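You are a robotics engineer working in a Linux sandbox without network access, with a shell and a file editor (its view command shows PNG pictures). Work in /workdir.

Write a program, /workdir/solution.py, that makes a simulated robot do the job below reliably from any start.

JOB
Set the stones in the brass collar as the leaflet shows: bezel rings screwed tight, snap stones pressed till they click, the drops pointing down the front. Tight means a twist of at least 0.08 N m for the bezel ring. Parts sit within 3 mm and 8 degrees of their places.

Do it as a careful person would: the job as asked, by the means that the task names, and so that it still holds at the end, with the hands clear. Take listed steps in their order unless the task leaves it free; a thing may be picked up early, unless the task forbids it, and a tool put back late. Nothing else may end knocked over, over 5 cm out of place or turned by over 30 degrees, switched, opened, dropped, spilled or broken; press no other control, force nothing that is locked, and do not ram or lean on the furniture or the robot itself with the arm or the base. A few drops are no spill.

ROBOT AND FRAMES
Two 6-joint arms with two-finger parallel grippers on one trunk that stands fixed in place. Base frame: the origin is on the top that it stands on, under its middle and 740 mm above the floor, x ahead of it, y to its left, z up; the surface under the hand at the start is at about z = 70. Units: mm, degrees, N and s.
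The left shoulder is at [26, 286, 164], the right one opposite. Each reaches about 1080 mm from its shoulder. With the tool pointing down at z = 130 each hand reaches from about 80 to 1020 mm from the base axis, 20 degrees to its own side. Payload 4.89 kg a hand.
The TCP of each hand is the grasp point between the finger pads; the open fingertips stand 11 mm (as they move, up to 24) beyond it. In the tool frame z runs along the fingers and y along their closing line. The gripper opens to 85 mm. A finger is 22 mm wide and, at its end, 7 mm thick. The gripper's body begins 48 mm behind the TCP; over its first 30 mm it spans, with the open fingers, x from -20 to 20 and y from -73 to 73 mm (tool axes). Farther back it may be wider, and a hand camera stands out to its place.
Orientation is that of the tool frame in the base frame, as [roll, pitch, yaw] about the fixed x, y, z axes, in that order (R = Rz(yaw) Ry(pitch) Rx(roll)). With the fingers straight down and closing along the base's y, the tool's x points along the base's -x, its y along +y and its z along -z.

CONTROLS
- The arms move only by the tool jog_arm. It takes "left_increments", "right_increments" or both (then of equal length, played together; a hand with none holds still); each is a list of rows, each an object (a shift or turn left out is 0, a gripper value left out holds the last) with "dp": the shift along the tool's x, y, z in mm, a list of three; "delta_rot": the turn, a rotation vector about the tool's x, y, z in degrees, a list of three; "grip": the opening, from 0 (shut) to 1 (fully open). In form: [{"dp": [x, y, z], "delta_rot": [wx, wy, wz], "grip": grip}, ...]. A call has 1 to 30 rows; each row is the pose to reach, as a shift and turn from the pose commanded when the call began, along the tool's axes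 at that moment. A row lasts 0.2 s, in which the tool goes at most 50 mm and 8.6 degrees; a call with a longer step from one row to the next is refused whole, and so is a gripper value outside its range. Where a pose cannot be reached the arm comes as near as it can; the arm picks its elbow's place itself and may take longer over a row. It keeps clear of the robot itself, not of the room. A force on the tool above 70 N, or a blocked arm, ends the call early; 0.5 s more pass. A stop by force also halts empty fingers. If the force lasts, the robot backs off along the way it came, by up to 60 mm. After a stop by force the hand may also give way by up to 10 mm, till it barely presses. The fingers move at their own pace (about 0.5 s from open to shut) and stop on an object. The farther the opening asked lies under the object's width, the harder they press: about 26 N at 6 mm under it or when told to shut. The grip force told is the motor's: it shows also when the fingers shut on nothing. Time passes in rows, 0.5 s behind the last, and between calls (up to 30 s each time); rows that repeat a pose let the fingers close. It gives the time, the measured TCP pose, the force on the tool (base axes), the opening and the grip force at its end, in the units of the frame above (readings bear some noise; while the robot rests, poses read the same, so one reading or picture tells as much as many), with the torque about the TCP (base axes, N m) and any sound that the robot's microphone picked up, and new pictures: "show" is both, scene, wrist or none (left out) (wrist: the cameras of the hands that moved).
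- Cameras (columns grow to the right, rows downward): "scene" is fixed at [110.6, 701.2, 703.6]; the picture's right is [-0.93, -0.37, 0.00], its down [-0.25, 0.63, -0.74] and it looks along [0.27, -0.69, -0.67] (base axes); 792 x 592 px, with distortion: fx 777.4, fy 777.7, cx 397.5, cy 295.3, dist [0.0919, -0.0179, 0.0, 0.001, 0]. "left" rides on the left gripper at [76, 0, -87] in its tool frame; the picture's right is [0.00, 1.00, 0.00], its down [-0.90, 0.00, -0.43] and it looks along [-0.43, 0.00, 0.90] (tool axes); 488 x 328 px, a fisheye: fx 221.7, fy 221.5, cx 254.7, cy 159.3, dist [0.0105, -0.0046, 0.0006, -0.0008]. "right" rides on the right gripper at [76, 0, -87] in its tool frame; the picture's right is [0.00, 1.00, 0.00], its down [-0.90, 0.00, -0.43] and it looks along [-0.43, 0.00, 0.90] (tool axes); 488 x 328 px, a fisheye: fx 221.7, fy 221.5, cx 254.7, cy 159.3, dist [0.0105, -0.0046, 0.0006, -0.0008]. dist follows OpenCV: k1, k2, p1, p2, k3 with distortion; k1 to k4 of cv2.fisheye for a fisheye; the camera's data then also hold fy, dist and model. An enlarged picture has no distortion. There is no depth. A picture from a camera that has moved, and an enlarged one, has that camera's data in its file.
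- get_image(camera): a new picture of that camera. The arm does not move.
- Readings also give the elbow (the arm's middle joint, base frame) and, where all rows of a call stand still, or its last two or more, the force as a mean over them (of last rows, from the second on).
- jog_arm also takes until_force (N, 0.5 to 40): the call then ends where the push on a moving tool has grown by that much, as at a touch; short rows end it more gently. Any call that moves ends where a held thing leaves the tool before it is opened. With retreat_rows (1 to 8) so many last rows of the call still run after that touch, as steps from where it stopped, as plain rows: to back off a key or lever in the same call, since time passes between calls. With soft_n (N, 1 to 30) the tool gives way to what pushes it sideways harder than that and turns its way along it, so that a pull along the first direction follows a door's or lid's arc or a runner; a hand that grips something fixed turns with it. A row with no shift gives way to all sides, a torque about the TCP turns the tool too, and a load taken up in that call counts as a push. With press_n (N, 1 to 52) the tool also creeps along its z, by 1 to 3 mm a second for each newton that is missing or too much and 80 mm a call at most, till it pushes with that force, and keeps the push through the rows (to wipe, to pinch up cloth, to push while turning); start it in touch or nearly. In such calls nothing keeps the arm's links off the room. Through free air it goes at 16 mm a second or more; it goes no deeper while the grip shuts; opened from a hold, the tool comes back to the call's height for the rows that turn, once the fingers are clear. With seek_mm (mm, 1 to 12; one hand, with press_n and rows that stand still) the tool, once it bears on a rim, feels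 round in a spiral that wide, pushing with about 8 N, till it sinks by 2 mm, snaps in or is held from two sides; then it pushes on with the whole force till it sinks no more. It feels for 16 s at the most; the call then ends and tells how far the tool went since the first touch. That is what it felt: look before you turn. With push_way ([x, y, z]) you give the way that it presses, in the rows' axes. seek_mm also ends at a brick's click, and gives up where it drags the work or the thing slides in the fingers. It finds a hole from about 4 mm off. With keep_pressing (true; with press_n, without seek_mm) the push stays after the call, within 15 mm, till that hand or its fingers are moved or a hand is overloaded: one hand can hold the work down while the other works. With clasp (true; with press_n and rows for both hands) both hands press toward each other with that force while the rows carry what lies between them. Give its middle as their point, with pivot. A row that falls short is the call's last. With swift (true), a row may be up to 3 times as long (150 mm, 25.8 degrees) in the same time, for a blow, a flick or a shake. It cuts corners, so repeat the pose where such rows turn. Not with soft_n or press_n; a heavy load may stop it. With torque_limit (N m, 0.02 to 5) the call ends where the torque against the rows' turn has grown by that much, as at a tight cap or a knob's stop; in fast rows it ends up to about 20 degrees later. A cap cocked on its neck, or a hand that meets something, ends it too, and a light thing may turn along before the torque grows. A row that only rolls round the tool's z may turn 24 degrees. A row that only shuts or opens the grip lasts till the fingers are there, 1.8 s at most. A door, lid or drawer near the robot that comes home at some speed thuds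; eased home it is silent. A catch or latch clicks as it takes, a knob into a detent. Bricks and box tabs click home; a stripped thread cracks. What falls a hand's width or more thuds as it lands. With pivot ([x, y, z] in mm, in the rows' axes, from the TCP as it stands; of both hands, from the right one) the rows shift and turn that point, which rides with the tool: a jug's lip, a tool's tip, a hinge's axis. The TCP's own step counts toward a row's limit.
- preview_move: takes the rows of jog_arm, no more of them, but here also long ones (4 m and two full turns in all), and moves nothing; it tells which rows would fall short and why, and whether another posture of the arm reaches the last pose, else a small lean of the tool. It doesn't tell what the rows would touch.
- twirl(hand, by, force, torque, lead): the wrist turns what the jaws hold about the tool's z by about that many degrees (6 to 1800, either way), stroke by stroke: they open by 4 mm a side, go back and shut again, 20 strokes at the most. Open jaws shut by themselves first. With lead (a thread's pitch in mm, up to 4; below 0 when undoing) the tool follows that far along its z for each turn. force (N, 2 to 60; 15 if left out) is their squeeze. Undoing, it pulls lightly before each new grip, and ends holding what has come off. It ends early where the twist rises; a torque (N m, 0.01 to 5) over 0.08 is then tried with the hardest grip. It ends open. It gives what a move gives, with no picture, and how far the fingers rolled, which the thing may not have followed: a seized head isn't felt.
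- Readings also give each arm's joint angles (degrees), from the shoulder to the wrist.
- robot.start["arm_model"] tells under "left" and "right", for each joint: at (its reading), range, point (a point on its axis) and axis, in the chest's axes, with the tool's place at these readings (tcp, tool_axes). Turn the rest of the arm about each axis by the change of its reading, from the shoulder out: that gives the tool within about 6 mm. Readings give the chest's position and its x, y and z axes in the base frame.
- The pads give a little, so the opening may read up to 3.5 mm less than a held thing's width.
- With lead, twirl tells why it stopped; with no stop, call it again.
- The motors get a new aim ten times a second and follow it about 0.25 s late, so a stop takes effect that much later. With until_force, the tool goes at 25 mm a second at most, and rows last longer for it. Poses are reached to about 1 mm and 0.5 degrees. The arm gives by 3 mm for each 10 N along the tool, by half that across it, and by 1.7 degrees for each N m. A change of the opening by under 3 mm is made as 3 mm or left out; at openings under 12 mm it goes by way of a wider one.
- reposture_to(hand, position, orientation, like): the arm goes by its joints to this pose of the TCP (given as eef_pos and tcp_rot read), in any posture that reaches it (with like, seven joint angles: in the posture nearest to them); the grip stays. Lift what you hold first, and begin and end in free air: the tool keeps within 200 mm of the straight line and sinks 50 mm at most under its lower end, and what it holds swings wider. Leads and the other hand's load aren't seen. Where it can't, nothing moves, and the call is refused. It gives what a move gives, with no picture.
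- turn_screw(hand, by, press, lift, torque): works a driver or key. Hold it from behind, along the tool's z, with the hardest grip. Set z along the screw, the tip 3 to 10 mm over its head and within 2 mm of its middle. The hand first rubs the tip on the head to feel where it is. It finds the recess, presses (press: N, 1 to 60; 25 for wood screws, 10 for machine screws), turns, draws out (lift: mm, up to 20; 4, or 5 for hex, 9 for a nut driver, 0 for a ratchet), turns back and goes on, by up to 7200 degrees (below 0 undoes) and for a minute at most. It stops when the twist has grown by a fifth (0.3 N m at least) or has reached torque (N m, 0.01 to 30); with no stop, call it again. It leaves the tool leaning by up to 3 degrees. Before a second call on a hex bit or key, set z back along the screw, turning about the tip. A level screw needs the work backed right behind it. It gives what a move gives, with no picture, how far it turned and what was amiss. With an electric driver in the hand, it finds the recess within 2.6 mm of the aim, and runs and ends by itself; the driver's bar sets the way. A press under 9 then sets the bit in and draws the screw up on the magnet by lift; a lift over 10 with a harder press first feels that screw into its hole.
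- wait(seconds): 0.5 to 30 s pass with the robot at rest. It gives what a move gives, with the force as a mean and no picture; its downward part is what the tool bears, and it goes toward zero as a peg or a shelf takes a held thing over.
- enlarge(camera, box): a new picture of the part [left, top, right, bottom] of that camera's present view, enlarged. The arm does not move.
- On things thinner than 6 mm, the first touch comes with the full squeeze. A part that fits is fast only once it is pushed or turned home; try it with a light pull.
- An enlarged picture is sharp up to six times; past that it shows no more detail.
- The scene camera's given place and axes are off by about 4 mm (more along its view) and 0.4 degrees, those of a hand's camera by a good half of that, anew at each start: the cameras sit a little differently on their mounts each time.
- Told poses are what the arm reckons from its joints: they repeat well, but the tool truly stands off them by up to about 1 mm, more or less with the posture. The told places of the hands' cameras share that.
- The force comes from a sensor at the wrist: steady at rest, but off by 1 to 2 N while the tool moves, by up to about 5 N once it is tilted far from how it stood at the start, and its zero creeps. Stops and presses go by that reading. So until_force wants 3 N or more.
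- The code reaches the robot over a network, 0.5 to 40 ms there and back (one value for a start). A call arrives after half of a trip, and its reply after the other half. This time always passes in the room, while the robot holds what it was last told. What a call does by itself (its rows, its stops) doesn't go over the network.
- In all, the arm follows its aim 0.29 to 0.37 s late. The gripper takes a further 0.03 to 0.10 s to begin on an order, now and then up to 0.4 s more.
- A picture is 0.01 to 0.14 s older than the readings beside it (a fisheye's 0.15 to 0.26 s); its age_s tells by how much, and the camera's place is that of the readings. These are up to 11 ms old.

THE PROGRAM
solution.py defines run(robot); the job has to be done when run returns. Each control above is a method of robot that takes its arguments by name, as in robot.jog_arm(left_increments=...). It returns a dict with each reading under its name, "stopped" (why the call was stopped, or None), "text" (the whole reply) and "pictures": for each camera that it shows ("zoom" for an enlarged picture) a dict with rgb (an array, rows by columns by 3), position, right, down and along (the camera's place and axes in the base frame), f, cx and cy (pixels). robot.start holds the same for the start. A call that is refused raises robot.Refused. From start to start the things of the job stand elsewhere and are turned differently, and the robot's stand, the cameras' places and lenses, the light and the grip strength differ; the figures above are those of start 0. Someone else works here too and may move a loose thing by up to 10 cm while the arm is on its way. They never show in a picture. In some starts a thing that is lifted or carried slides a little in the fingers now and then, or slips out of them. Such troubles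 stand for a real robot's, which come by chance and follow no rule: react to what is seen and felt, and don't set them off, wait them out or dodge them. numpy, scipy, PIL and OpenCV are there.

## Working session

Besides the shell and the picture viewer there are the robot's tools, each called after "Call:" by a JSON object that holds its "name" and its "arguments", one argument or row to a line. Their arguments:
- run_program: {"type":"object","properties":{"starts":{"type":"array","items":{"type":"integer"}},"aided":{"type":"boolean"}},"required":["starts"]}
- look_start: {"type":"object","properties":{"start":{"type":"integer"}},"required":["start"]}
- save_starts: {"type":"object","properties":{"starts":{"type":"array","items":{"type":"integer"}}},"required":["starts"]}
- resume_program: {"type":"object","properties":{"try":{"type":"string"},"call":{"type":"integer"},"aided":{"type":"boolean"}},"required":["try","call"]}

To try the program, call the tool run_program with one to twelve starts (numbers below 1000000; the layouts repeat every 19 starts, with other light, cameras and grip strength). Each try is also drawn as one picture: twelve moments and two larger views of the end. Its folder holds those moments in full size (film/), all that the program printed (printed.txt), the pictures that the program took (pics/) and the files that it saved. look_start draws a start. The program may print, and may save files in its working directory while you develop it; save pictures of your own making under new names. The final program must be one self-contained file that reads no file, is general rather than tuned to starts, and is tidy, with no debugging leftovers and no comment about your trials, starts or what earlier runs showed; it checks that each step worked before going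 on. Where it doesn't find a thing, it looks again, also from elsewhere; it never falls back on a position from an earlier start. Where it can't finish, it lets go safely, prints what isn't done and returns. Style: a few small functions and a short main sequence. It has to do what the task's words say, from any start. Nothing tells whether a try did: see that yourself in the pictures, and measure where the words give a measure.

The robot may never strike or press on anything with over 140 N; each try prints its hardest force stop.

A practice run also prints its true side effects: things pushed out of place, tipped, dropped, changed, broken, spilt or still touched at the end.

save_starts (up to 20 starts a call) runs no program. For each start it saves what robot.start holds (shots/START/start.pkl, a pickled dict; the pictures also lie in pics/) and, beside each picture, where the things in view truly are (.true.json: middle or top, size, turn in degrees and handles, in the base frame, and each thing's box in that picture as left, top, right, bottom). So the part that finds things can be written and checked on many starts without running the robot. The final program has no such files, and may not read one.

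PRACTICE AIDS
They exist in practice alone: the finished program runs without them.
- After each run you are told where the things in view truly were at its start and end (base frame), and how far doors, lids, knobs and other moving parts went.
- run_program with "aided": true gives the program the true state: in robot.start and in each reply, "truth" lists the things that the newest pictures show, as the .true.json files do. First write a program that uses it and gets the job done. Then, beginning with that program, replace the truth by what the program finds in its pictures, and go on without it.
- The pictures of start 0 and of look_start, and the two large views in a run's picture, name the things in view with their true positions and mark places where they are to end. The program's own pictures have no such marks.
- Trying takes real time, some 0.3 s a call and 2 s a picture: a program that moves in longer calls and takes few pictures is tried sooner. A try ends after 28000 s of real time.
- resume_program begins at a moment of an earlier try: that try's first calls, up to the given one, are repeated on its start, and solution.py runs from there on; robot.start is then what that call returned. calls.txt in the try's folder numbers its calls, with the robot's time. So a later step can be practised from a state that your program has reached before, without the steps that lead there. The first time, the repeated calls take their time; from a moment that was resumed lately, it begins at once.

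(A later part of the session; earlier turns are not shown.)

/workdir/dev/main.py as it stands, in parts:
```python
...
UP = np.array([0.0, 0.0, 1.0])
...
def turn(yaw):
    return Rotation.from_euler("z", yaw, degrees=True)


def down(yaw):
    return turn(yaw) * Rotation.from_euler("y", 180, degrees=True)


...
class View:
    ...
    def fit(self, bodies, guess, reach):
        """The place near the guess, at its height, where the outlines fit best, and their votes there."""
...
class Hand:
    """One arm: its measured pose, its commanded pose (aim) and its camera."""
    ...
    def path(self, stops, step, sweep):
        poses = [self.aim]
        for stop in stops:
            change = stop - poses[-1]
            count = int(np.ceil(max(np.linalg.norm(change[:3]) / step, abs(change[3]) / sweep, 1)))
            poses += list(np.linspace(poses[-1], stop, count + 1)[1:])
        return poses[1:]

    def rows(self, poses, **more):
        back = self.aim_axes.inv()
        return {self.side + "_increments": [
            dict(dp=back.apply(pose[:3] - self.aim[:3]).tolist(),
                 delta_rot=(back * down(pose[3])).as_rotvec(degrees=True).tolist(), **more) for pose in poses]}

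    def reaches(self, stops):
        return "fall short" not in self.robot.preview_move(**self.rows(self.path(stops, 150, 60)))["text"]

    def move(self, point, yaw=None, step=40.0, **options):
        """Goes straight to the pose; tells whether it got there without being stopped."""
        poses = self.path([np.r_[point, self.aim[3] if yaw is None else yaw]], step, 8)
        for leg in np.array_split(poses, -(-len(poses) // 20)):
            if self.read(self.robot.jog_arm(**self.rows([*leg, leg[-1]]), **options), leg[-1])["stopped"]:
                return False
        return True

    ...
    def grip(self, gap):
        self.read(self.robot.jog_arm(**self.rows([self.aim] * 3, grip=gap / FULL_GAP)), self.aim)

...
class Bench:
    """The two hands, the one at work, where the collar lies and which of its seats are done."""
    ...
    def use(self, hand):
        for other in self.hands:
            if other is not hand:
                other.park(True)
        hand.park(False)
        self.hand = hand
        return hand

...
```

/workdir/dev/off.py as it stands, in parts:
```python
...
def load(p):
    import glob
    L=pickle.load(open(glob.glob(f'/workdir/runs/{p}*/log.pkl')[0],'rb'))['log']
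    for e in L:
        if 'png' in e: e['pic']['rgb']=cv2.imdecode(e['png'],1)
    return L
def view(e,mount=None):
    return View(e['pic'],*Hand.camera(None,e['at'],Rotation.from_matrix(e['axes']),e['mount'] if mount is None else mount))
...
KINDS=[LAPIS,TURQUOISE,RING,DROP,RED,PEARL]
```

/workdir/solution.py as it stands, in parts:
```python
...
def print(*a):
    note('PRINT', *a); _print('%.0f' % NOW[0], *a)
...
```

Call:
{"name": "run_program", "arguments": {
  "starts": [114,116,117,118,119,120]
}}

```text
start 114: the program ran to its end; ended at 801 s after 487 calls; force stops 0; side effects: none; picture: runs/018_start114/film.png
truly, at the start (base frame, mm): turquoise stone middle [271.0, 191.0, 12.0], turned -109.0 degrees; lapis stone middle [356.0, 268.0, 12.0], turned -109.0 degrees; turquoise stone middle [287.0, 239.0, 12.0], turned -109.0 degrees; bezel ring middle [410.0, 254.0, 11.0], turned -109.0 degrees; bezel ring middle [392.0, 202.0, 11.0], turned -109.0 degrees; bezel ring middle [374.0, 150.0, 11.0], turned -109.0 degrees; pink drop snap stone middle [205.0, -303.0, 10.0], turned -77.0 degrees; pink drop snap stone middle [216.0, -352.0, 10.0], turned -77.0 degrees; red snap stone middle [231.0, -400.0, 10.0], turned -77.0 degrees; red snap stone middle [291.0, -283.0, 10.0], turned -77.0 degrees; pearl snap stone middle [302.0, -332.0, 10.0], turned -77.0 degrees; pearl snap stone middle [313.0, -381.0, 10.0], turned -77.0 degrees; leaflet middle [638.0, -45.0, 203.0], turned -89.0 degrees; leaflet middle [873.0, -50.0, 203.0], turned 90.0 degrees; amethyst stone middle [323.0, 173.0, 12.0], turned -109.0 degrees; stone tray middle [339.0, 220.0, 5.0], turned -109.0 degrees
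truly, at the end (base frame, mm): turquoise stone middle [264.0, -105.0, 32.0], turned -117.0 degrees; lapis stone middle [248.0, -47.0, 32.0], turned -119.0 degrees; turquoise stone middle [269.0, 8.0, 32.0], turned -115.0 degrees; bezel ring middle [248.0, -47.0, 31.0], turned -109.0 degrees; bezel ring middle [269.0, 8.0, 31.0], turned -111.0 degrees; bezel ring middle [264.0, -105.0, 31.0], turned -112.0 degrees; pink drop snap stone middle [226.0, -12.0, 30.0], turned -93.0 degrees; pink drop snap stone middle [223.0, -81.0, 30.0], turned -91.0 degrees; red snap stone middle [297.0, -125.0, 30.0], turned -125.0 degrees; red snap stone middle [304.0, 25.0, 30.0], turned -40.0 degrees; pearl snap stone middle [333.0, 25.0, 30.0], turned -170.0 degrees; pearl snap stone middle [326.0, -128.0, 30.0], turned -171.0 degrees
588 left red stone: the fingers did not close on it
sim 801 s, real 972 s, 115 pictures

start 116: the program ran to its end; ended at 831 s after 540 calls; force stops 0; side effects: none; picture: runs/018_start116/film.png
truly, at the start (base frame, mm): turquoise stone middle [233.0, 170.0, 12.0], turned -63.0 degrees; lapis stone middle [237.0, 284.0, 12.0], turned -63.0 degrees; turquoise stone middle [211.0, 215.0, 12.0], turned -63.0 degrees; bezel ring middle [285.0, 314.0, 11.0], turned -63.0 degrees; bezel ring middle [310.0, 265.0, 11.0], turned -63.0 degrees; bezel ring middle [335.0, 216.0, 11.0], turned -63.0 degrees; pink drop snap stone middle [198.0, -251.0, 10.0], turned -86.0 degrees; pink drop snap stone middle [201.0, -301.0, 10.0], turned -86.0 degrees; red snap stone middle [208.0, -350.0, 10.0], turned -86.0 degrees; red snap stone middle [286.0, -245.0, 10.0], turned -86.0 degrees; pearl snap stone middle [289.0,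 -295.0, 10.0], turned -86.0 degrees; pearl snap stone middle [293.0, -345.0, 10.0], turned -86.0 degrees; leaflet middle [633.0, -122.0, 203.0], turned -90.0 degrees; setting tray middle [244.0, -298.0, 5.0], turned -86.0 degrees; leaflet middle [873.0, -50.0, 203.0], turned 90.0 degrees
truly, at the end (base frame, mm): turquoise stone middle [262.0, -104.0, 32.0], turned -68.0 degrees; lapis stone middle [248.0, -45.0, 32.0], turned -71.0 degrees; turquoise stone middle [271.0, 10.0, 32.0], turned -68.0 degrees; bezel ring middle [271.0, 9.0, 31.0], turned -22.0 degrees; bezel ring middle [248.0, -45.0, 31.0], turned -69.0 degrees; bezel ring middle [262.0, -103.0, 31.0], turned -61.0 degrees; pink drop snap stone middle [222.0, -78.0, 30.0], turned -94.0 degrees; pink drop snap stone middle [227.0, -9.0, 30.0], turned -95.0 degrees; red snap stone middle [295.0, -125.0, 30.0], turned 68.0 degrees; red snap stone middle [306.0, 25.0, 30.0], turned -50.0 degrees; pearl snap stone middle [335.0, 24.0, 30.0], turned -177.0 degrees; pearl snap stone middle [323.0, -128.0, 30.0], turned 179.0 degrees
277 left bezel ring: the hand did not get where it was sent
612 left red stone: the hand did not get where it was sent
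632 left red stone: the hand did not get where it was sent
sim 831 s, real 1000 s, 125 pictures

start 117: the program ran to its end; ended at 1080 s after 841 calls; force stops 0; side effects: none; picture: runs/018_start117/film.png
truly, at the start (base frame, mm): turquoise stone middle [326.0, 163.0, 12.0], turned -86.0 degrees; lapis stone middle [373.0, 267.0, 12.0], turned -86.0 degrees; turquoise stone middle [322.0, 213.0, 12.0], turned -86.0 degrees; bezel ring middle [429.0, 276.0, 11.0], turned -86.0 degrees; bezel ring middle [433.0, 221.0, 11.0], turned -86.0 degrees; bezel ring middle [437.0, 166.0, 11.0], turned -86.0 degrees; pink drop snap stone middle [201.0, -290.0, 10.0], turned -95.0 degrees; pink drop snap stone middle [196.0, -340.0, 10.0], turned -95.0 degrees; red snap stone middle [196.0, -390.0, 10.0], turned -95.0 degrees; red snap stone middle [289.0, -298.0, 10.0], turned -95.0 degrees; pearl snap stone middle [285.0, -347.0, 10.0], turned -95.0 degrees; pearl snap stone middle [280.0, -397.0, 10.0], turned -95.0 degrees; leaflet middle [634.0, -22.0, 203.0], turned -90.0 degrees; amethyst stone middle [381.0, 167.0, 12.0], turned -86.0 degrees; stone tray middle [377.0, 217.0, 5.0], turned -86.0 degrees; jade stone middle [318.0, 263.0, 12.0], turned -86.0 degrees
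truly, at the end (base frame, mm): turquoise stone middle [270.0, 8.0, 32.0], turned -85.0 degrees; lapis stone middle [249.0, -48.0, 32.0], turned -79.0 degrees; turquoise stone middle [266.0, -105.0, 32.0], turned -86.0 degrees; bezel ring middle [249.0, -47.0, 31.0], turned -87.0 degrees; bezel ring middle [270.0, 8.0, 31.0], turned -87.0 degrees; bezel ring middle [266.0, -104.0, 31.0], turned -46.0 degrees; pink drop snap stone middle [227.0, -12.0, 30.0], turned -92.0 degrees; pink drop snap stone middle [224.0, -81.0, 30.0], turned -91.0 degrees; red snap stone middle [196.0, -390.0, 10.0], turned -95.0 degrees; red snap stone middle [305.0, 26.0, 30.0], turned -100.0 degrees; pearl snap stone middle [285.0, -347.0, 10.0], turned -95.0 degrees; pearl snap stone middle [280.0, -397.0, 10.0], turned -95.0 degrees
81 middle lapis stone: the hand did not get where it was sent
364 right bezel ring: the hand did not get where it was sent
699 right red stone: none is to be seen within reach
763 right red stone: none is to be seen within reach
825 right red stone: none is to be seen within reach
887 right red stone: none is to be seen within reach
950 right red stone: none is to be seen within reach
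1013 right red stone: none is to be seen within reach
1075 right red stone: none is to be seen within reach
1077 Stopped: giving up on the right red stone
1080 Not done: right red stone
1080 Not done: left pearl
1080 Not done: right pearl
sim 1080 s, real 1350 s, 173 pictures

start 118: the program ran to its end; ended at 814 s after 488 calls; force stops 0; side effects: none; picture: runs/018_start118/film.png
truly, at the start (base frame, mm): turquoise stone middle [169.0, 189.0, 12.0], turned -83.0 degrees; lapis stone middle [212.0, 294.0, 12.0], turned -83.0 degrees; turquoise stone middle [164.0, 238.0, 12.0], turned -83.0 degrees; bezel ring middle [267.0, 306.0, 11.0], turned -83.0 degrees; bezel ring middle [274.0, 251.0, 11.0], turned -83.0 degrees; bezel ring middle [280.0, 197.0, 11.0], turned -83.0 degrees; pink drop snap stone middle [297.0, -275.0, 10.0], turned -110.0 degrees; pink drop snap stone middle [280.0, -322.0, 10.0], turned -110.0 degrees; red snap stone middle [267.0, -371.0, 10.0], turned -110.0 degrees; red snap stone middle [381.0, -305.0, 10.0], turned -110.0 degrees; pearl snap stone middle [364.0, -352.0, 10.0], turned -110.0 degrees; pearl snap stone middle [347.0, -400.0, 10.0], turned -110.0 degrees; leaflet middle [640.0, -51.0, 203.0], turned -90.0 degrees; setting tray middle [322.0, -337.0, 5.0], turned -110.0 degrees; brass collar middle [310.0, -50.0, 25.0], turned -90.0 degrees; leaflet middle [873.0, -50.0, 203.0], turned 90.0 degrees
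truly, at the end (base frame, mm): turquoise stone middle [266.0, -104.0, 32.0], turned -87.0 degrees; lapis stone middle [250.0, -47.0, 32.0], turned -83.0 degrees; turquoise stone middle [273.0, 9.0, 32.0], turned -86.0 degrees; bezel ring middle [272.0, 9.0, 31.0], turned -87.0 degrees; bezel ring middle [251.0, -46.0, 31.0], turned -87.0 degrees; bezel ring middle [265.0, -104.0, 31.0], turned -86.0 degrees; pink drop snap stone middle [229.0, -11.0, 30.0], turned -95.0 degrees; pink drop snap stone middle [225.0, -79.0, 30.0], turned -92.0 degrees; red snap stone middle [298.0, -125.0, 30.0], turned -113.0 degrees; red snap stone middle [307.0, 26.0, 30.0], turned -113.0 degrees; pearl snap stone middle [336.0, 25.0, 30.0], turned 156.0 degrees; pearl snap stone middle [327.0, -128.0, 30.0], turned 156.0 degrees
sim 814 s, real 976 s, 110 pictures

start 119: the program ran to its end; ended at 747 s after 463 calls; force stops 0; side effects: none; picture: runs/018_start119/film.png
truly, at the start (base frame, mm): turquoise stone middle [312.0, 258.0, 12.0], turned -71.0 degrees; lapis stone middle [331.0, 371.0, 12.0], turned -71.0 degrees; turquoise stone middle [295.0, 305.0, 12.0], turned -71.0 degrees; bezel ring middle [382.0, 394.0, 11.0], turned -71.0 degrees; bezel ring middle [400.0, 342.0, 11.0], turned -71.0 degrees; bezel ring middle [418.0, 290.0, 11.0], turned -71.0 degrees; pink drop snap stone middle [173.0, -159.0, 10.0], turned -102.0 degrees; pink drop snap stone middle [163.0, -208.0, 10.0], turned -102.0 degrees; red snap stone middle [156.0, -257.0, 10.0], turned -102.0 degrees; red snap stone middle [260.0, -177.0, 10.0], turned -102.0 degrees; pearl snap stone middle [249.0, -226.0, 10.0], turned -102.0 degrees; pearl snap stone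 middle [239.0, -275.0, 10.0], turned -102.0 degrees; leaflet middle [635.0, 48.0, 203.0], turned -91.0 degrees; leaflet middle [873.0, 50.0, 203.0], turned 90.0 degrees; stone tray middle [347.0, 323.0, 5.0], turned -71.0 degrees; amethyst stone middle [364.0, 276.0, 12.0], turned -71.0 degrees
truly, at the end (base frame, mm): turquoise stone middle [270.0, 109.0, 32.0], turned -73.0 degrees; lapis stone middle [249.0, 54.0, 32.0], turned -73.0 degrees; turquoise stone middle [265.0, -3.0, 32.0], turned -72.0 degrees; bezel ring middle [264.0, -4.0, 31.0], turned -75.0 degrees; bezel ring middle [249.0, 54.0, 31.0], turned -76.0 degrees; bezel ring middle [271.0, 109.0, 31.0], turned -76.0 degrees; pink drop snap stone middle [223.0, 21.0, 30.0], turned -91.0 degrees; pink drop snap stone middle [227.0, 89.0, 30.0], turned -94.0 degrees; red snap stone middle [297.0, -25.0, 30.0], turned -104.0 degrees; red snap stone middle [306.0, 126.0, 30.0], turned -102.0 degrees; pearl snap stone middle [326.0, -27.0, 30.0], turned 165.0 degrees; pearl snap stone middle [334.0, 125.0, 30.0], turned 166.0 degrees
sim 747 s, real 959 s, 110 pictures

start 120: the program ran to its end; ended at 833 s after 526 calls; force stops 0; side effects: none; picture: runs/018_start120/film.png
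truly, at the start (base frame, mm): turquoise stone middle [228.0, 311.0, 12.0], turned -114.0 degrees; lapis stone middle [319.0, 380.0, 12.0], turned -114.0 degrees; turquoise stone middle [249.0, 356.0, 12.0], turned -114.0 degrees; bezel ring middle [373.0, 361.0, 11.0], turned -114.0 degrees; bezel ring middle [350.0, 311.0, 11.0], turned -114.0 degrees; bezel ring middle [328.0, 261.0, 11.0], turned -114.0 degrees; pink drop snap stone middle [171.0, -152.0, 10.0], turned -105.0 degrees; pink drop snap stone middle [158.0, -201.0, 10.0], turned -105.0 degrees; red snap stone middle [149.0, -250.0, 10.0], turned -105.0 degrees; red snap stone middle [257.0, -175.0, 10.0], turned -105.0 degrees; pearl snap stone middle [244.0, -223.0, 10.0], turned -105.0 degrees; pearl snap stone middle [231.0, -272.0, 10.0], turned -105.0 degrees; leaflet middle [642.0, 50.0, 203.0], turned -90.0 degrees; leaflet middle [873.0, 50.0, 203.0], turned 90.0 degrees; jade stone middle [269.0, 402.0, 12.0], turned -114.0 degrees; stone tray middle [299.0, 334.0, 5.0], turned -114.0 degrees
truly, at the end (base frame, mm): turquoise stone middle [269.0, 107.0, 32.0], turned -112.0 degrees; lapis stone middle [249.0, 51.0, 32.0], turned -114.0 degrees; turquoise stone middle [265.0, -6.0, 32.0], turned -114.0 degrees; bezel ring middle [265.0, -6.0, 31.0], turned -115.0 degrees; bezel ring middle [269.0, 107.0, 31.0], turned -114.0 degrees; bezel ring middle [249.0, 51.0, 31.0], turned -111.0 degrees; pink drop snap stone middle [226.0, 86.0, 30.0], turned -92.0 degrees; red snap stone middle [299.0, -26.0, 30.0], turned -105.0 degrees; red snap stone middle [303.0, 125.0, 30.0], turned -106.0 degrees; pearl snap stone middle [327.0, -28.0, 30.0], turned 167.0 degrees; pearl snap stone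 middle [332.0, 125.0, 30.0], turned 164.0 degrees
571 right pink drop: the hand did not get where it was sent
sim 833 s, real 1004 s, 120 pictures
```

```bash
cd /workdir; for s in 114 116 117 120; do echo == $s; grep -v "measure.*NONE" runs/018_start$s/trace.txt | grep -v "measure .* \(0\|21\|24\|28\)\.  *\] " | grep -B5 -A1 "PRINT" | cut -c1-210 | awk -v s=$s 's!=117 || $1<702'; done
```

```text
== 114
 578.0    part #84 measure red stone [ 291.31 -283.12    4.  ] d [ 1.31 -1.12] votes 1.54 col 0.92  
 578.0    part #85 measure red stone [ 291.31 -283.49    4.  ] d [ 0.   -0.36] votes 1.37 col 1.00  
 580.9    r grip<pick_up<w<fetch [ 289.6 -282.1   76.1] yaw 0.0 gap 27.5 F [0.1, 0.1, -0.1]  off 0.4
 586.6    r grip<pick_up<w<fetch [ 291.1 -283.5   30.2] yaw 0.0 gap 0.0 F [0.0, -0.2, -0.2]  off 0.4
 588.1    r grip<pick_up<w<fetch [ 291.1 -283.5   30.2] yaw 0.0 gap 28.1 F [-0.1, -0.3, -0.4]  off 0.4
 588.1 PRINT left red stone: the fingers did not close on it
 589.3    r grip<let_go<put_aside<set_part [ 291.1 -283.5   30.1] yaw 0.0 gap 24.1 F [0.0, 0.0, -0.5]  off 0.4
== 116
 265.7 choose_grip ('left', (np.int64(0), np.float64(-2.6415373723145024)))
 270.4    part #56 measure bezel ring [285.28 313.91   4.  ] d [-0.72 -0.09] votes 1.56 col 1.00  
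 270.4    part #57 measure bezel ring [284.06 314.87   4.  ] d [-1.22  0.96] votes 1.42 col 1.00  
 272.4    l grip<pick_up<w<fetch [286.2 314.3  75.3] yaw 0.0 gap 43.7 F [0.3, 0.0, 0.6]  off 0.8
 276.7    l move<go<pick_up<w [286.6 315.4  30.9] yaw -0.1 gap 43.7 F [0.1, -0.1, 1.6] stopped in row 13 (left hand): TOUCH 
 276.7 PRINT left bezel ring: the hand did not get where it was sent
 277.9    l grip<let_go<put_aside<set_part [286.6 315.5  31.3] yaw -0.1 gap 40.0 F [0.6, 0.7, 2.1]  off 0.4
--
 600.9 choose_grip ('right', (np.int64(0), np.float64(-4.925563433771529)))
 605.6    part #89 measure red stone [ 286.41 -245.08    4.  ] d [ 0.41 -1.08] votes 1.39 col 0.96  
 605.6    part #90 measure red stone [ 286.21 -245.84    4.  ] d [-0.2  -0.76] votes 1.53 col 1.00  
 608.0    r grip<pick_up<w<fetch [ 285.9 -244.7   75.9] yaw 0.0 gap 29.2 F [-0.3, 0.9, 0.2]  off 0.7
 612.5    r move<go<pick_up<w [ 288.2 -246.8   27.5] yaw 0.1 gap 29.2 F [0.0, 0.6, 0.8] stopped in row 14 (right hand): TOUCH 
 612.5 PRINT left red stone: the hand did not get where it was sent
 613.7    r grip<let_go<put_aside<set_part [ 288.1 -246.7   27.8] yaw 0.1 gap 24.4 F [-0.3, 1.0, 1.2]  off 0.3
--
 620.2 choose_grip ('right', (np.int64(45), np.float64(-4.554466153232511)))
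 625.1    part #94 measure red stone [ 286.   -245.91    4.  ] d [0.   0.09] votes 1.47 col 0.96  
 625.1    part #95 measure red stone [ 286.28 -246.63    4.  ] d [ 0.28 -0.72] votes 1.68 col 1.00  
 627.5    r grip<pick_up<w<fetch [ 286.1 -246.    76.4] yaw 45.0 gap 28.1 F [0.0, 1.0, 0.2]  off 0.4
 632.0    r move<go<pick_up<w [ 287.2 -245.4   27.6] yaw 45.0 gap 28.1 F [-0.2, 0.8, 0.9] stopped in row 14 (right hand): TOUCH 
 632.0 PRINT left red stone: the hand did not get where it was sent
 633.2    r grip<let_go<put_aside<set_part [ 287.3 -245.5   27.8] yaw 45.0 gap 24.4 F [0.6, 0.4, 1.1]  off 0.2
== 117
  74.6    l grip<pick_up<w<fetch [373.3 267.1  32.6] yaw 0.0 gap 22.8 F [-0.4, 0.1, 0.5]  off 0.4
  76.1 pick_up [ 0.21 -0.   28.6 ]
  79.8 locate (True, 'left', array([310.05, -50.21,  -0.01]), 30)
  79.8    part #31 lower_onto lapis stone [283.46 -50.34  47.  ] d [0.66 0.06] votes 0.94 col 1.00  
  81.2    l move<go<lower_onto<set_part [248.3 -50.5  75.5] yaw -0.3 gap 0.0 F [0.3, 0.7, -0.7] stopped in row 2 (left hand): the held thing left the tool; the commanded pose is now the measured one 
  81.2 PRINT middle lapis stone: the hand did not get where it was sent
  82.5    l grip<let_go<put_aside<set_part [248.3 -50.5  75.5] yaw -0.3 gap 30.0 F [0.6, 0.6, -0.7]  off 0.0
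--
 351.6 choose_grip ('left', (np.int64(0), np.float64(-2.4200517846661285)))
 356.9    part #66 measure bezel ring [437.47 165.64   4.  ] d [ 3.47 -0.36] votes 1.42 col 1.00  
 356.9    part #67 measure bezel ring [436.53 166.42   4.  ] d [-0.94  0.78] votes 1.34 col 1.00  
 359.4    l grip<pick_up<w<fetch [434.2 165.8  75.9] yaw 0.0 gap 43.5 F [0.2, 0.5, -0.6]  off 0.3
 363.8    l move<go<pick_up<w [438.7 167.   30.9] yaw -0.0 gap 43.5 F [0.0, 1.0, -0.4] stopped in row 13 (left hand): TOUCH 
 363.8 PRINT right bezel ring: the hand did not get where it was sent
 365.1    l grip<let_go<put_aside<set_part [438.7 166.8  31.3] yaw -0.0 gap 39.6 F [-0.3, 0.2, 0.7]  off 0.4
--
 679.1    peaks #102 red stone [([310.0, 36.0], 1.06, 0.83)]
 682.1    peaks #103 red stone [([304.0, 34.0], 0.73, 0.83)]
 692.3    peaks #104 red stone [([312.0, 18.0], 0.83, 0.83)]
 695.4    peaks #105 red stone [([306.0, 20.0], 0.93, 0.92)]
 698.9    peaks #106 red stone []
 698.9 PRINT right red stone: none is to be seen within reach
 701.6    l grip<let_go<put_aside<set_part [379.8 399.8 329.9] yaw 0.0 gap 24.0 F [0.0, 0.1, -0.6]  off 0.3
--
--
--
--
--
--
== 120
 556.0 choose_grip ('right', (np.float64(1.0), np.float64(16.498822791006035)))
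 561.5    part #82 measure pink drop [ 174.92 -152.7     4.  ] d [-1.08  1.3 ] votes 0.85 col 1.00 head -14.7 
 561.5    part #83 measure pink drop [ 174.72 -153.36    4.  ] d [-0.2  -0.66] votes 0.98 col 1.00 head -14.8 
 566.3    r grip<pick_up<w<fetch [ 176.  -154.8   76.2] yaw 1.0 gap 29.2 F [0.1, 0.0, 0.5]  off 0.8
 570.8    r move<go<pick_up<w [ 177.1 -154.3   27.6] yaw 2.4 gap 28.8 F [0.1, -0.6, 0.9] stopped in row 14 (right hand): TOUCH 
 570.8 PRINT right pink drop: the hand did not get where it was sent
 572.1    r grip<let_go<put_aside<set_part [ 177.1 -154.2   28. ] yaw 2.4 gap 23.9 F [0.1, 0.0, 1.9]  off 0.4
```

```bash
cd /workdir/dev; cat > x1.py <<'E'


np.set_printoptions(precision=1, suppress=True, linewidth=250)
def run(robot):
    b = Bench(robot)
    for h in b.hands: h.move([380, *h.at[1:]], 0)
    L = b.use(b.hands[0])
    def sync(p, yaw=0):
        r = robot.reposture_to(hand='left', position=list(map(float, p)), orientation=down(yaw).as_euler('xyz', degrees=True).tolist(), like=L.last['left_joint angles'])
        rd(L, r, np.r_[p, yaw]); print('sync', r['time'], L.at - p, r['stopped'])
    _r = Hand.read
    def rd(self, reply, aim=None):
        _r(self, reply, aim); self.last = reply
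        if aim is not None and self is L: self.aim, self.aim_axes = aim, down(aim[3])
        return reply
    L.last = robot.wait(seconds=0.5); print(L.last['time'])
    Hand.read = rd
    sync(np.array([300., 280, 330]))
    def mv(p, **k):
        L.move(p, 0, **k); return (L.at - p), (L.axes * down(0).inv()).as_rotvec(degrees=True)
    for P in ([437, 166], [290, 310], [300, -100], [244, -294]):
        P = np.array(P, float)
        out = [mv(np.r_[P + [25, -70], 115]), mv(np.r_[P - [2, 1], 76]), mv(np.r_[P, 76]), mv(np.r_[P, 50], step=4, until_force=5), mv(np.r_[P, 76], step=15), mv(np.r_[300., 280, 330])]
        print(P, *[o[0] for o in out], '|', max(np.linalg.norm(o[1]) for o in out).round(2))
    Hand.read = _r
    L.move([300, -100, 200], 0); L.grip(28)
    for P in ([196, -390], [201, -417], [160, -340], [200, -460], [240, -480]):
        P = np.array(P, float); row = []
        for yaw in range(-230, 50, 20):
            ok = lambda *s: L.reaches([np.r_[P + [60, 80], 150, yaw], *s])
            f, l = turn(yaw).apply(np.eye(3)[:2])[:, :2]
            row.append('%d:%s' % (yaw, ''.join(c if ok(s) else '.' for c, s in zip('PHlr', (np.r_[P, 30, yaw], np.r_[P, 76, yaw], np.r_[P + 25 * f + 70 * l, 115, yaw], np.r_[P + 25 * f - 70 * l, 115, yaw])))))
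        print(P, *row)
    print(robot.preview_move(**L.rows(L.path([np.r_[256, -310, 150, -135], np.r_[201, -417, 30, -135]], 150, 60)))['text'][:700])
E
cat main.py x1.py > ../solution.py
```

```text
(no output)
```

Call:
{"name": "run_program", "arguments": {
  "starts": [117]
}}

```text
start 117: the program ran to its end; ended at 67 s after 313 calls; force stops 0; side effects: none; picture: runs/019_start117/film.png
truly, at the start (base frame, mm): turquoise stone middle [326.0, 163.0, 12.0], turned -86.0 degrees; lapis stone middle [373.0, 267.0, 12.0], turned -86.0 degrees; turquoise stone middle [322.0, 213.0, 12.0], turned -86.0 degrees; bezel ring middle [429.0, 276.0, 11.0], turned -86.0 degrees; bezel ring middle [433.0, 221.0, 11.0], turned -86.0 degrees; bezel ring middle [437.0, 166.0, 11.0], turned -86.0 degrees; pink drop snap stone middle [201.0, -290.0, 10.0], turned -95.0 degrees; pink drop snap stone middle [196.0, -340.0, 10.0], turned -95.0 degrees; red snap stone middle [196.0, -390.0, 10.0], turned -95.0 degrees; red snap stone middle [289.0, -298.0, 10.0], turned -95.0 degrees; pearl snap stone middle [285.0, -347.0, 10.0], turned -95.0 degrees; pearl snap stone middle [280.0, -397.0, 10.0], turned -95.0 degrees; leaflet middle [634.0, -22.0, 203.0], turned -90.0 degrees; amethyst stone middle [381.0, 167.0, 12.0], turned -86.0 degrees; stone tray middle [377.0, 217.0, 5.0], turned -86.0 degrees; jade stone middle [318.0, 263.0, 12.0], turned -86.0 degrees
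truly, at the end (base frame, mm): turquoise stone middle [326.0, 163.0, 12.0], turned -86.0 degrees; lapis stone middle [373.0, 267.0, 12.0], turned -86.0 degrees; turquoise stone middle [322.0, 213.0, 12.0], turned -86.0 degrees; bezel ring middle [429.0, 276.0, 11.0], turned -86.0 degrees; bezel ring middle [433.0, 221.0, 11.0], turned -86.0 degrees; bezel ring middle [437.0, 166.0, 11.0], turned -86.0 degrees; pink drop snap stone middle [201.0, -290.0, 10.0], turned -95.0 degrees; pink drop snap stone middle [196.0, -340.0, 10.0], turned -95.0 degrees; red snap stone middle [196.0, -390.0, 10.0], turned -95.0 degrees; red snap stone middle [289.0, -298.0, 10.0], turned -95.0 degrees; pearl snap stone middle [285.0, -347.0, 10.0], turned -95.0 degrees; pearl snap stone middle [280.0, -397.0, 10.0], turned -95.0 degrees; brass collar middle [310.0, -50.0, 25.0], turned -90.0 degrees; setting tray middle [240.0, -343.0, 5.0], turned -95.0 degrees; amethyst stone middle [381.0, 167.0, 12.0], turned -86.0 degrees; leaflet middle [634.0, -22.0, 203.0], turned -90.0 degrees
8.8
sync 10.2 [-0.2  0.  -0.3] None
[437. 166.] [ 0.  -0.2 -0.5] [-0.2  0.  -0.1] [ 0.1 -0.2 -0.2] [ 0.  -0.3  0.2] [-0.1 -0.2  0.5] [-0.2 -0.1 -0.5] | 0.0
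[290. 310.] [-0.4  0.3  0.6] [ 0.4  0.  -0.2] [-0.3 -0.3 -0.3] [-0.1 -0.2 -0.2] [-0.2 -0.2 -0.3] [-0.7 -0.2 -0.5] | 0.0
[ 300. -100.] [-0.3 -0.2 -0.4] [0.2 0.1 0.3] [-0.3 -0.4  0. ] [ 0.1 -0.2 -0.4] [ 0.2  0.1 -0.1] [-0.2 -0.3 -0.3] | 0.1
[ 244. -294.] [-0.7 -0.1 -0.1] [-0.2 -0.1  0.3] [ 0.  -0.2  0.2] [0. 0. 0.] [ 0.1 -0.1 -0.2] [-0.3 -0.1  0. ] | 0.1
[ 196. -390.] -230:.... -210:.... -190:.... -170:PH.r -150:PH.. -130:PH.. -110:PHl. -90:..l. -70:..l. -50:..l. -30:..l. -10:..l. 10:..l. 30:...r
[ 201. -417.] -230:.... -210:.... -190:.... -170:PH.. -150:PH.. -130:PH.. -110:.... -90:..l. -70:..l. -50:.Hl. -30:..l. -10:..l. 10:..l. 30:....
[ 160. -340.] -230:.... -210:.... -190:.... -170:...r -150:.... -130:..l. -110:..l. -90:..l. -70:..l. -50:..l. -30:..l. -10:..l. 10:..l. 30:..lr
[ 200. -460.] -230:.... -210:.... -190:.... -170:.... -150:.... -130:.... -110:.... -90:.... -70:..l. -50:..l. -30:..l. -10:..l. 10:..l. 30:....
[ 240. -480.] -230:.... -210:.... -190:.... -170:...r -150:.... -130:.... -110:.... -90:.... -70:.... -50:.... -30:..l. -10:..l. 10:..l. 30:..l.
every row is in reach
```

```bash
cd /workdir/dev; cat > t7.py <<'E'
from off import *
for r,ix in (('018_start116',(53,54,55,56,57,58,87,88,89,90,91,93,94,95,96)),('018_start117',(64,65,66,67,68))):
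  L=load(r)
  for i in ix:
    e=L[i]; print(i,e['tag'],e['side'],e['t'],e['at'],e['P'],(Rotation.from_matrix(e['axes'])*down(0).inv()).as_euler('zyx',degrees=True))
E
python t7.py; awk '$2>262 && $2<280' ../runs/018_start116/calls.txt; grep -h "grip<pick_up" ../runs/018_start11[6]/trace.txt | awk '{print}' | cut -c1-150 | sed -n '1,16p'
```

```text
53 seated left 198.9 [248.2 -49.1  76. ] [248.45 -49.89  33.6 ] [ 0.1  0.3 -0.1]
54 sight_studs left 262.5 [338.2 -49.7 125. ] [279.08 -50.06  28.  ] [ 0.   0.2 -0.3]
55 search left 265.7 [300.6 280.3 330. ] [300. 280.   4.] [-0.1  0.1 -0.3]
56 measure left 269.0 [311.1 244.4 114.3] [286. 314.  18.] [-0.1  0.  -0. ]
57 measure left 270.4 [286.2 314.4  75.3] [286. 314.  18.] [-0.1  0.  -0. ]
58 sight_studs left 282.3 [337.  -52.1 125. ] [279.97 -51.57  28.  ] [-2.4 -0.1 -0.1]
87 sight_studs left 591.6 [337.8 -52.3 125.4] [315.49 -51.37  28.  ] [-4.9   0.13 -0.29]
88 search right 600.9 [ 300.1 -280.5  330. ] [ 300. -280.    4.] [ 0.1 -0.  -0.1]
89 measure right 604.2 [ 310.7 -175.1  114.9] [ 286. -244.   18.] [ 0.1 -0.  -0.2]
90 measure right 605.6 [ 286.  -245.2   75.8] [ 286. -244.   18.] [ 0.1 -0.  -0.1]
91 sight_studs right 617.4 [337.3 -52.1 125. ] [315.23 -51.16  28.  ] [-4.7   0.2   0.02]
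93 search right 620.2 [ 299.7 -279.5  329.8] [ 300. -280.    4.] [-0.1 -0.1  0.3]
94 measure right 623.7 [ 253.7 -178.8  114.9] [ 286. -246.   18.] [45.    0.14  0.  ]
95 measure right 625.1 [ 286.1 -246.1   76.4] [ 286. -246.   18.] [45.    0.14  0.  ]
96 sight_studs right 637.0 [337.3 -52.5 124.9] [315.26 -51.13  28.  ] [-4.8   0.22 -0.28]
64 sight_studs left 348.3 [340.1 -49.9 125.3] [281.14 -49.86  28.  ] [-0.9  0.1  0.2]
65 search left 351.6 [300.  279.8 330.3] [300. 280.   4.] [-0.  -0.1 -0.1]
66 measure left 355.4 [459.5  95.5 115. ] [434. 166.  18.] [ 0.  0. -0.]
67 measure left 356.9 [434.1 165.9  75.9] [434. 166.  18.] [ 0.   0.  -0.1]
68 sight_studs left 369.1 [338.2 -50.8 124.5] [280.73 -50.4   28.  ] [-2.3  0.  -0.1]
171 262.5 s jog_arm
172 262.6 s enlarge
173 265.7 s jog_arm
174 265.7 s enlarge
175 266.9 s preview_move
176 269.0 s jog_arm
177 269.0 s enlarge
178 270.4 s jog_arm
179 270.4 s enlarge
180 272.4 s jog_arm
181 273.4 s jog_arm
182 276.7 s jog_arm
183 277.9 s jog_arm
184 279.5 s jog_arm
  74.3    r grip<pick_up<w<fetch [235.8 283.7  75.8] yaw 0.0 gap 34.0 F [0.1, -0.1, 0.1]  off 0.4
  79.7    r grip<pick_up<w<fetch [237.2 284.3  32.5] yaw 0.0 gap 22.6 F [0.0, 0.1, 0.3]  off 0.3
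 113.8    l grip<pick_up<w<fetch [210.4 213.3  75.5] yaw 0.0 gap 33.7 F [0.0, -0.1, 0.5]  off 0.9
 119.2    l grip<pick_up<w<fetch [211.  214.5  32.2] yaw 0.0 gap 22.6 F [0.0, 0.0, 0.8]  off 0.4
 146.2    l grip<pick_up<w<fetch [255.8 239.6  75.8] yaw 0.0 gap 33.3 F [0.0, 0.2, 0.2]  off 0.5
 151.6    l grip<pick_up<w<fetch [256.  239.1  32.2] yaw 0.0 gap 22.6 F [0.0, 0.6, 0.8]  off 0.4
 177.3    l grip<pick_up<w<fetch [307.9 263.1  75.9] yaw 0.0 gap 43.3 F [0.0, 0.0, 0.5]  off 0.9
 182.7    l grip<pick_up<w<fetch [309.7 264.2  34.6] yaw 0.0 gap 33.3 F [0.4, -0.3, 0.2]  off 1.0
 272.4    l grip<pick_up<w<fetch [286.2 314.3  75.3] yaw 0.0 gap 43.7 F [0.3, 0.0, 0.6]  off 0.8
 292.4    l grip<pick_up<w<fetch [283.5 312.1  76. ] yaw -45.0 gap 43.7 F [0.1, -0.7, 0.2]  off 0.5
 297.8    l grip<pick_up<w<fetch [284.7 313.   34. ] yaw -45.0 gap 32.6 F [0.2, -0.3, 0.8]  off 0.1
 385.6    l grip<pick_up<w<fetch [333.6 214.3  76.1] yaw 0.0 gap 43.7 F [0.0, -0.6, 0.1]  off 0.5
 391.0    l grip<pick_up<w<fetch [334.  214.8  34.5] yaw 0.0 gap 33.3 F [0.5, -0.3, -0.3]  off 0.6
 497.0    l grip<pick_up<w<fetch [ 203.9 -299.8   74.8] yaw -14.0 gap 27.8 F [0.1, 0.2, 0.0]  off 1.2
 502.6    l grip<pick_up<w<fetch [ 204.2 -300.3   30.9] yaw -14.9 gap 16.6 F [0.0, -0.2, 0.7]  off 0.5
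 558.2    l grip<pick_up<w<fetch [ 203.7 -249.7   75.7] yaw 19.5 gap 28.1 F [0.2, -0.2, -0.2]  off 0.2
```

```bash
cd /workdir/dev; cat > t7.py <<'E'
from off import *
import glob
K={k.name:k for k in KINDS}
for r in sorted(glob.glob('/workdir/runs/018*')):
  L=load(r.split('/')[-1]); out=[]
  for i,e in enumerate(L[:-1]):
    if e['tag']=='measure' and L[i+1]['tag']=='measure' and e['at'][2]>100 and 'fits' in L[i+1]:
        a=[p for n,p in e['fits']]; k=K[e['fits'][0][0]]
        v1,v2=view(e),view(L[i+1])
        best=max(((v1.fit(k.bodies,p,1)[1],j) for j,p in enumerate(a) if j!=1))[1]
        p1,s1=v1.fit(k.bodies,a[best],2); p2,s2=v2.fit(k.bodies,p1,4)
        c=UP*10
        d1=(p1+c-v1.position); d1/=d1[2]; d2=(p2+c-v2.position); d2/=d2[2]
        dd=(d1-d2)[:2]; t=((p2-p1)[:2]@dd)/(dd@dd); res=np.linalg.norm((p2-p1)[:2]-t*dd)
        zs=np.arange(-6,7)+p1[2]
        sc=[v2.fit(k.bodies,p2+d2*(z-p2[2]),0.6)[1]+v1.fit(k.bodies,p1+d1*(z-p1[2]),0.6)[1] for z in zs]
        out.append('%s%s %.1f/%.1f/%d'%(e['side'][0],k.name[:3],p1[2]+t,res,zs[np.argmax(sc)]))
  print(r[-3:],' | '.join(out))
E
time python t7.py; grep -h "calibrate" ../runs/018*/trace.txt
```

```text
114 llap 3.7/0.1/2 | ltur 3.9/0.3/2 | ltur 4.5/0.2/2 | lbez 3.4/0.2/5 | lbez 3.4/0.1/5 | lbez 3.3/0.1/5 | lpin 4.8/0.7/6 | lpin 3.8/0.3/5 | rred 3.3/0.2/5 | lred 4.6/0.6/5 | lred 5.1/0.3/5 | rpea 2.6/0.3/6 | rpea 2.8/0.1/6
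116 rlap 4.5/0.3/2 | ltur 2.6/0.1/2 | ltur 3.5/0.0/3 | lbez 3.4/0.1/5 | lbez 0.6/0.5/5 | lbez 3.6/0.4/5 | lbez 3.3/0.2/5 | lpin 4.1/1.0/6 | lpin 6.2/0.6/6 | rred 2.3/0.2/5 | rred 2.2/0.1/5 | rred 3.9/0.7/5 | lred 2.7/0.7/5 | rpea 2.5/0.1/8 | lpea 3.7/0.2/6
117 llap 3.0/0.2/2 | ltur 7.8/1.5/2 | ltur 3.0/0.1/2 | ltur 3.1/0.3/3 | lbez 2.3/0.2/5 | lbez 2.7/0.1/5 | lbez 1.3/0.3/5 | lbez 1.9/0.0/5 | lpin 2.8/0.3/5 | lpin 3.0/0.5/5 | rred 2.7/0.0/5
118 rlap 4.3/0.7/2 | rtur 5.0/0.5/2 | ltur 2.8/0.4/2 | lbez 3.0/0.0/5 | rbez 3.5/0.3/5 | lbez 1.8/0.4/5 | rpin 4.3/0.5/6 | lpin 3.7/0.1/6 | rred 4.0/1.1/5 | lred 3.9/0.8/5 | rpea 2.7/0.2/5 | rpea 4.5/0.0/6
119 llap 3.3/0.0/2 | ltur 2.9/0.1/2 | ltur 3.7/0.2/2 | lbez 3.3/0.5/5 | lbez 3.2/0.3/5 | lbez 3.1/0.4/5 | lpin 4.0/0.8/5 | rpin 3.6/0.3/6 | rred 4.6/0.2/5 | lred 5.0/0.6/5 | lpea 4.9/0.1/7 | rpea 4.6/0.5/7
120 llap 4.6/0.1/3 | rtur 4.1/0.5/2 | rtur 4.1/2.9/3 | ltur 4.0/0.4/2 | lbez 2.9/0.2/6 | lbez 3.7/0.2/5 | lbez 3.7/0.1/6 | lpin 3.2/0.2/6 | rpin 2.5/0.1/6 | rpin 3.0/0.1/6 | rred 3.5/0.0/5 | lred 4.7/1.1/5 | lpea 4.7/0.6/8 | rpea 3.6/0.2/6
  23.3 calibrate (array([-1.88, -0.32, -2.22, -0.02,  0.11, -0.06]), array([310.12, -50.1 ,   0.12]))
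  50.5 calibrate (array([-2.45,  1.14,  2.1 , -0.11,  0.12,  0.09]), array([310.07, -49.4 ,   0.03]))
  22.7 calibrate (array([-0.25, -1.62, -2.04,  0.03,  0.04, -0.28]), array([310.37, -49.94,   0.14]))
  49.5 calibrate (array([ 1.71,  0.95, -3.62,  0.19,  0.08,  0.61]), array([310.17, -50.39,  -0.34]))
  24.1 calibrate (array([ 0.51,  2.66, -2.2 , -0.07,  0.21,  0.26]), array([310.06, -50.12,  -0.02]))
  51.5 calibrate (array([-0.28,  0.31, -1.02,  0.13,  0.03,  0.11]), array([310.07, -50.14,  -0.03]))
  23.2 calibrate (array([-3.5 , -0.74,  0.76,  0.11,  0.09,  0.16]), array([309.93, -50.01,   0.09]))
  51.0 calibrate (array([ 0.14, -2.33,  3.49, -0.15, -0.27, -0.03]), array([310.17, -50.11,  -0.04]))
  22.4 calibrate (array([-0.78,  2.12,  0.75, -0.09,  0.06, -0.12]), array([309.91,  50.16,  -0.06]))
  49.5 calibrate (array([-0.04,  1.65,  1.14,  0.09, -0.1 , -0.03]), array([310.26,  49.96,  -0.08]))
  22.1 calibrate (array([ 0.15,  0.86, -1.26,  0.09, -0.12,  0.16]), array([310.25,  50.21,   0.03]))
  49.2 calibrate (array([ 1.76, -2.87, -1.2 ,  0.15, -0.14, -0.01]), array([310.33,  50.06,   0.16]))
real	0m34.527s
user	0m32.002s
sys	0m2.440s
```

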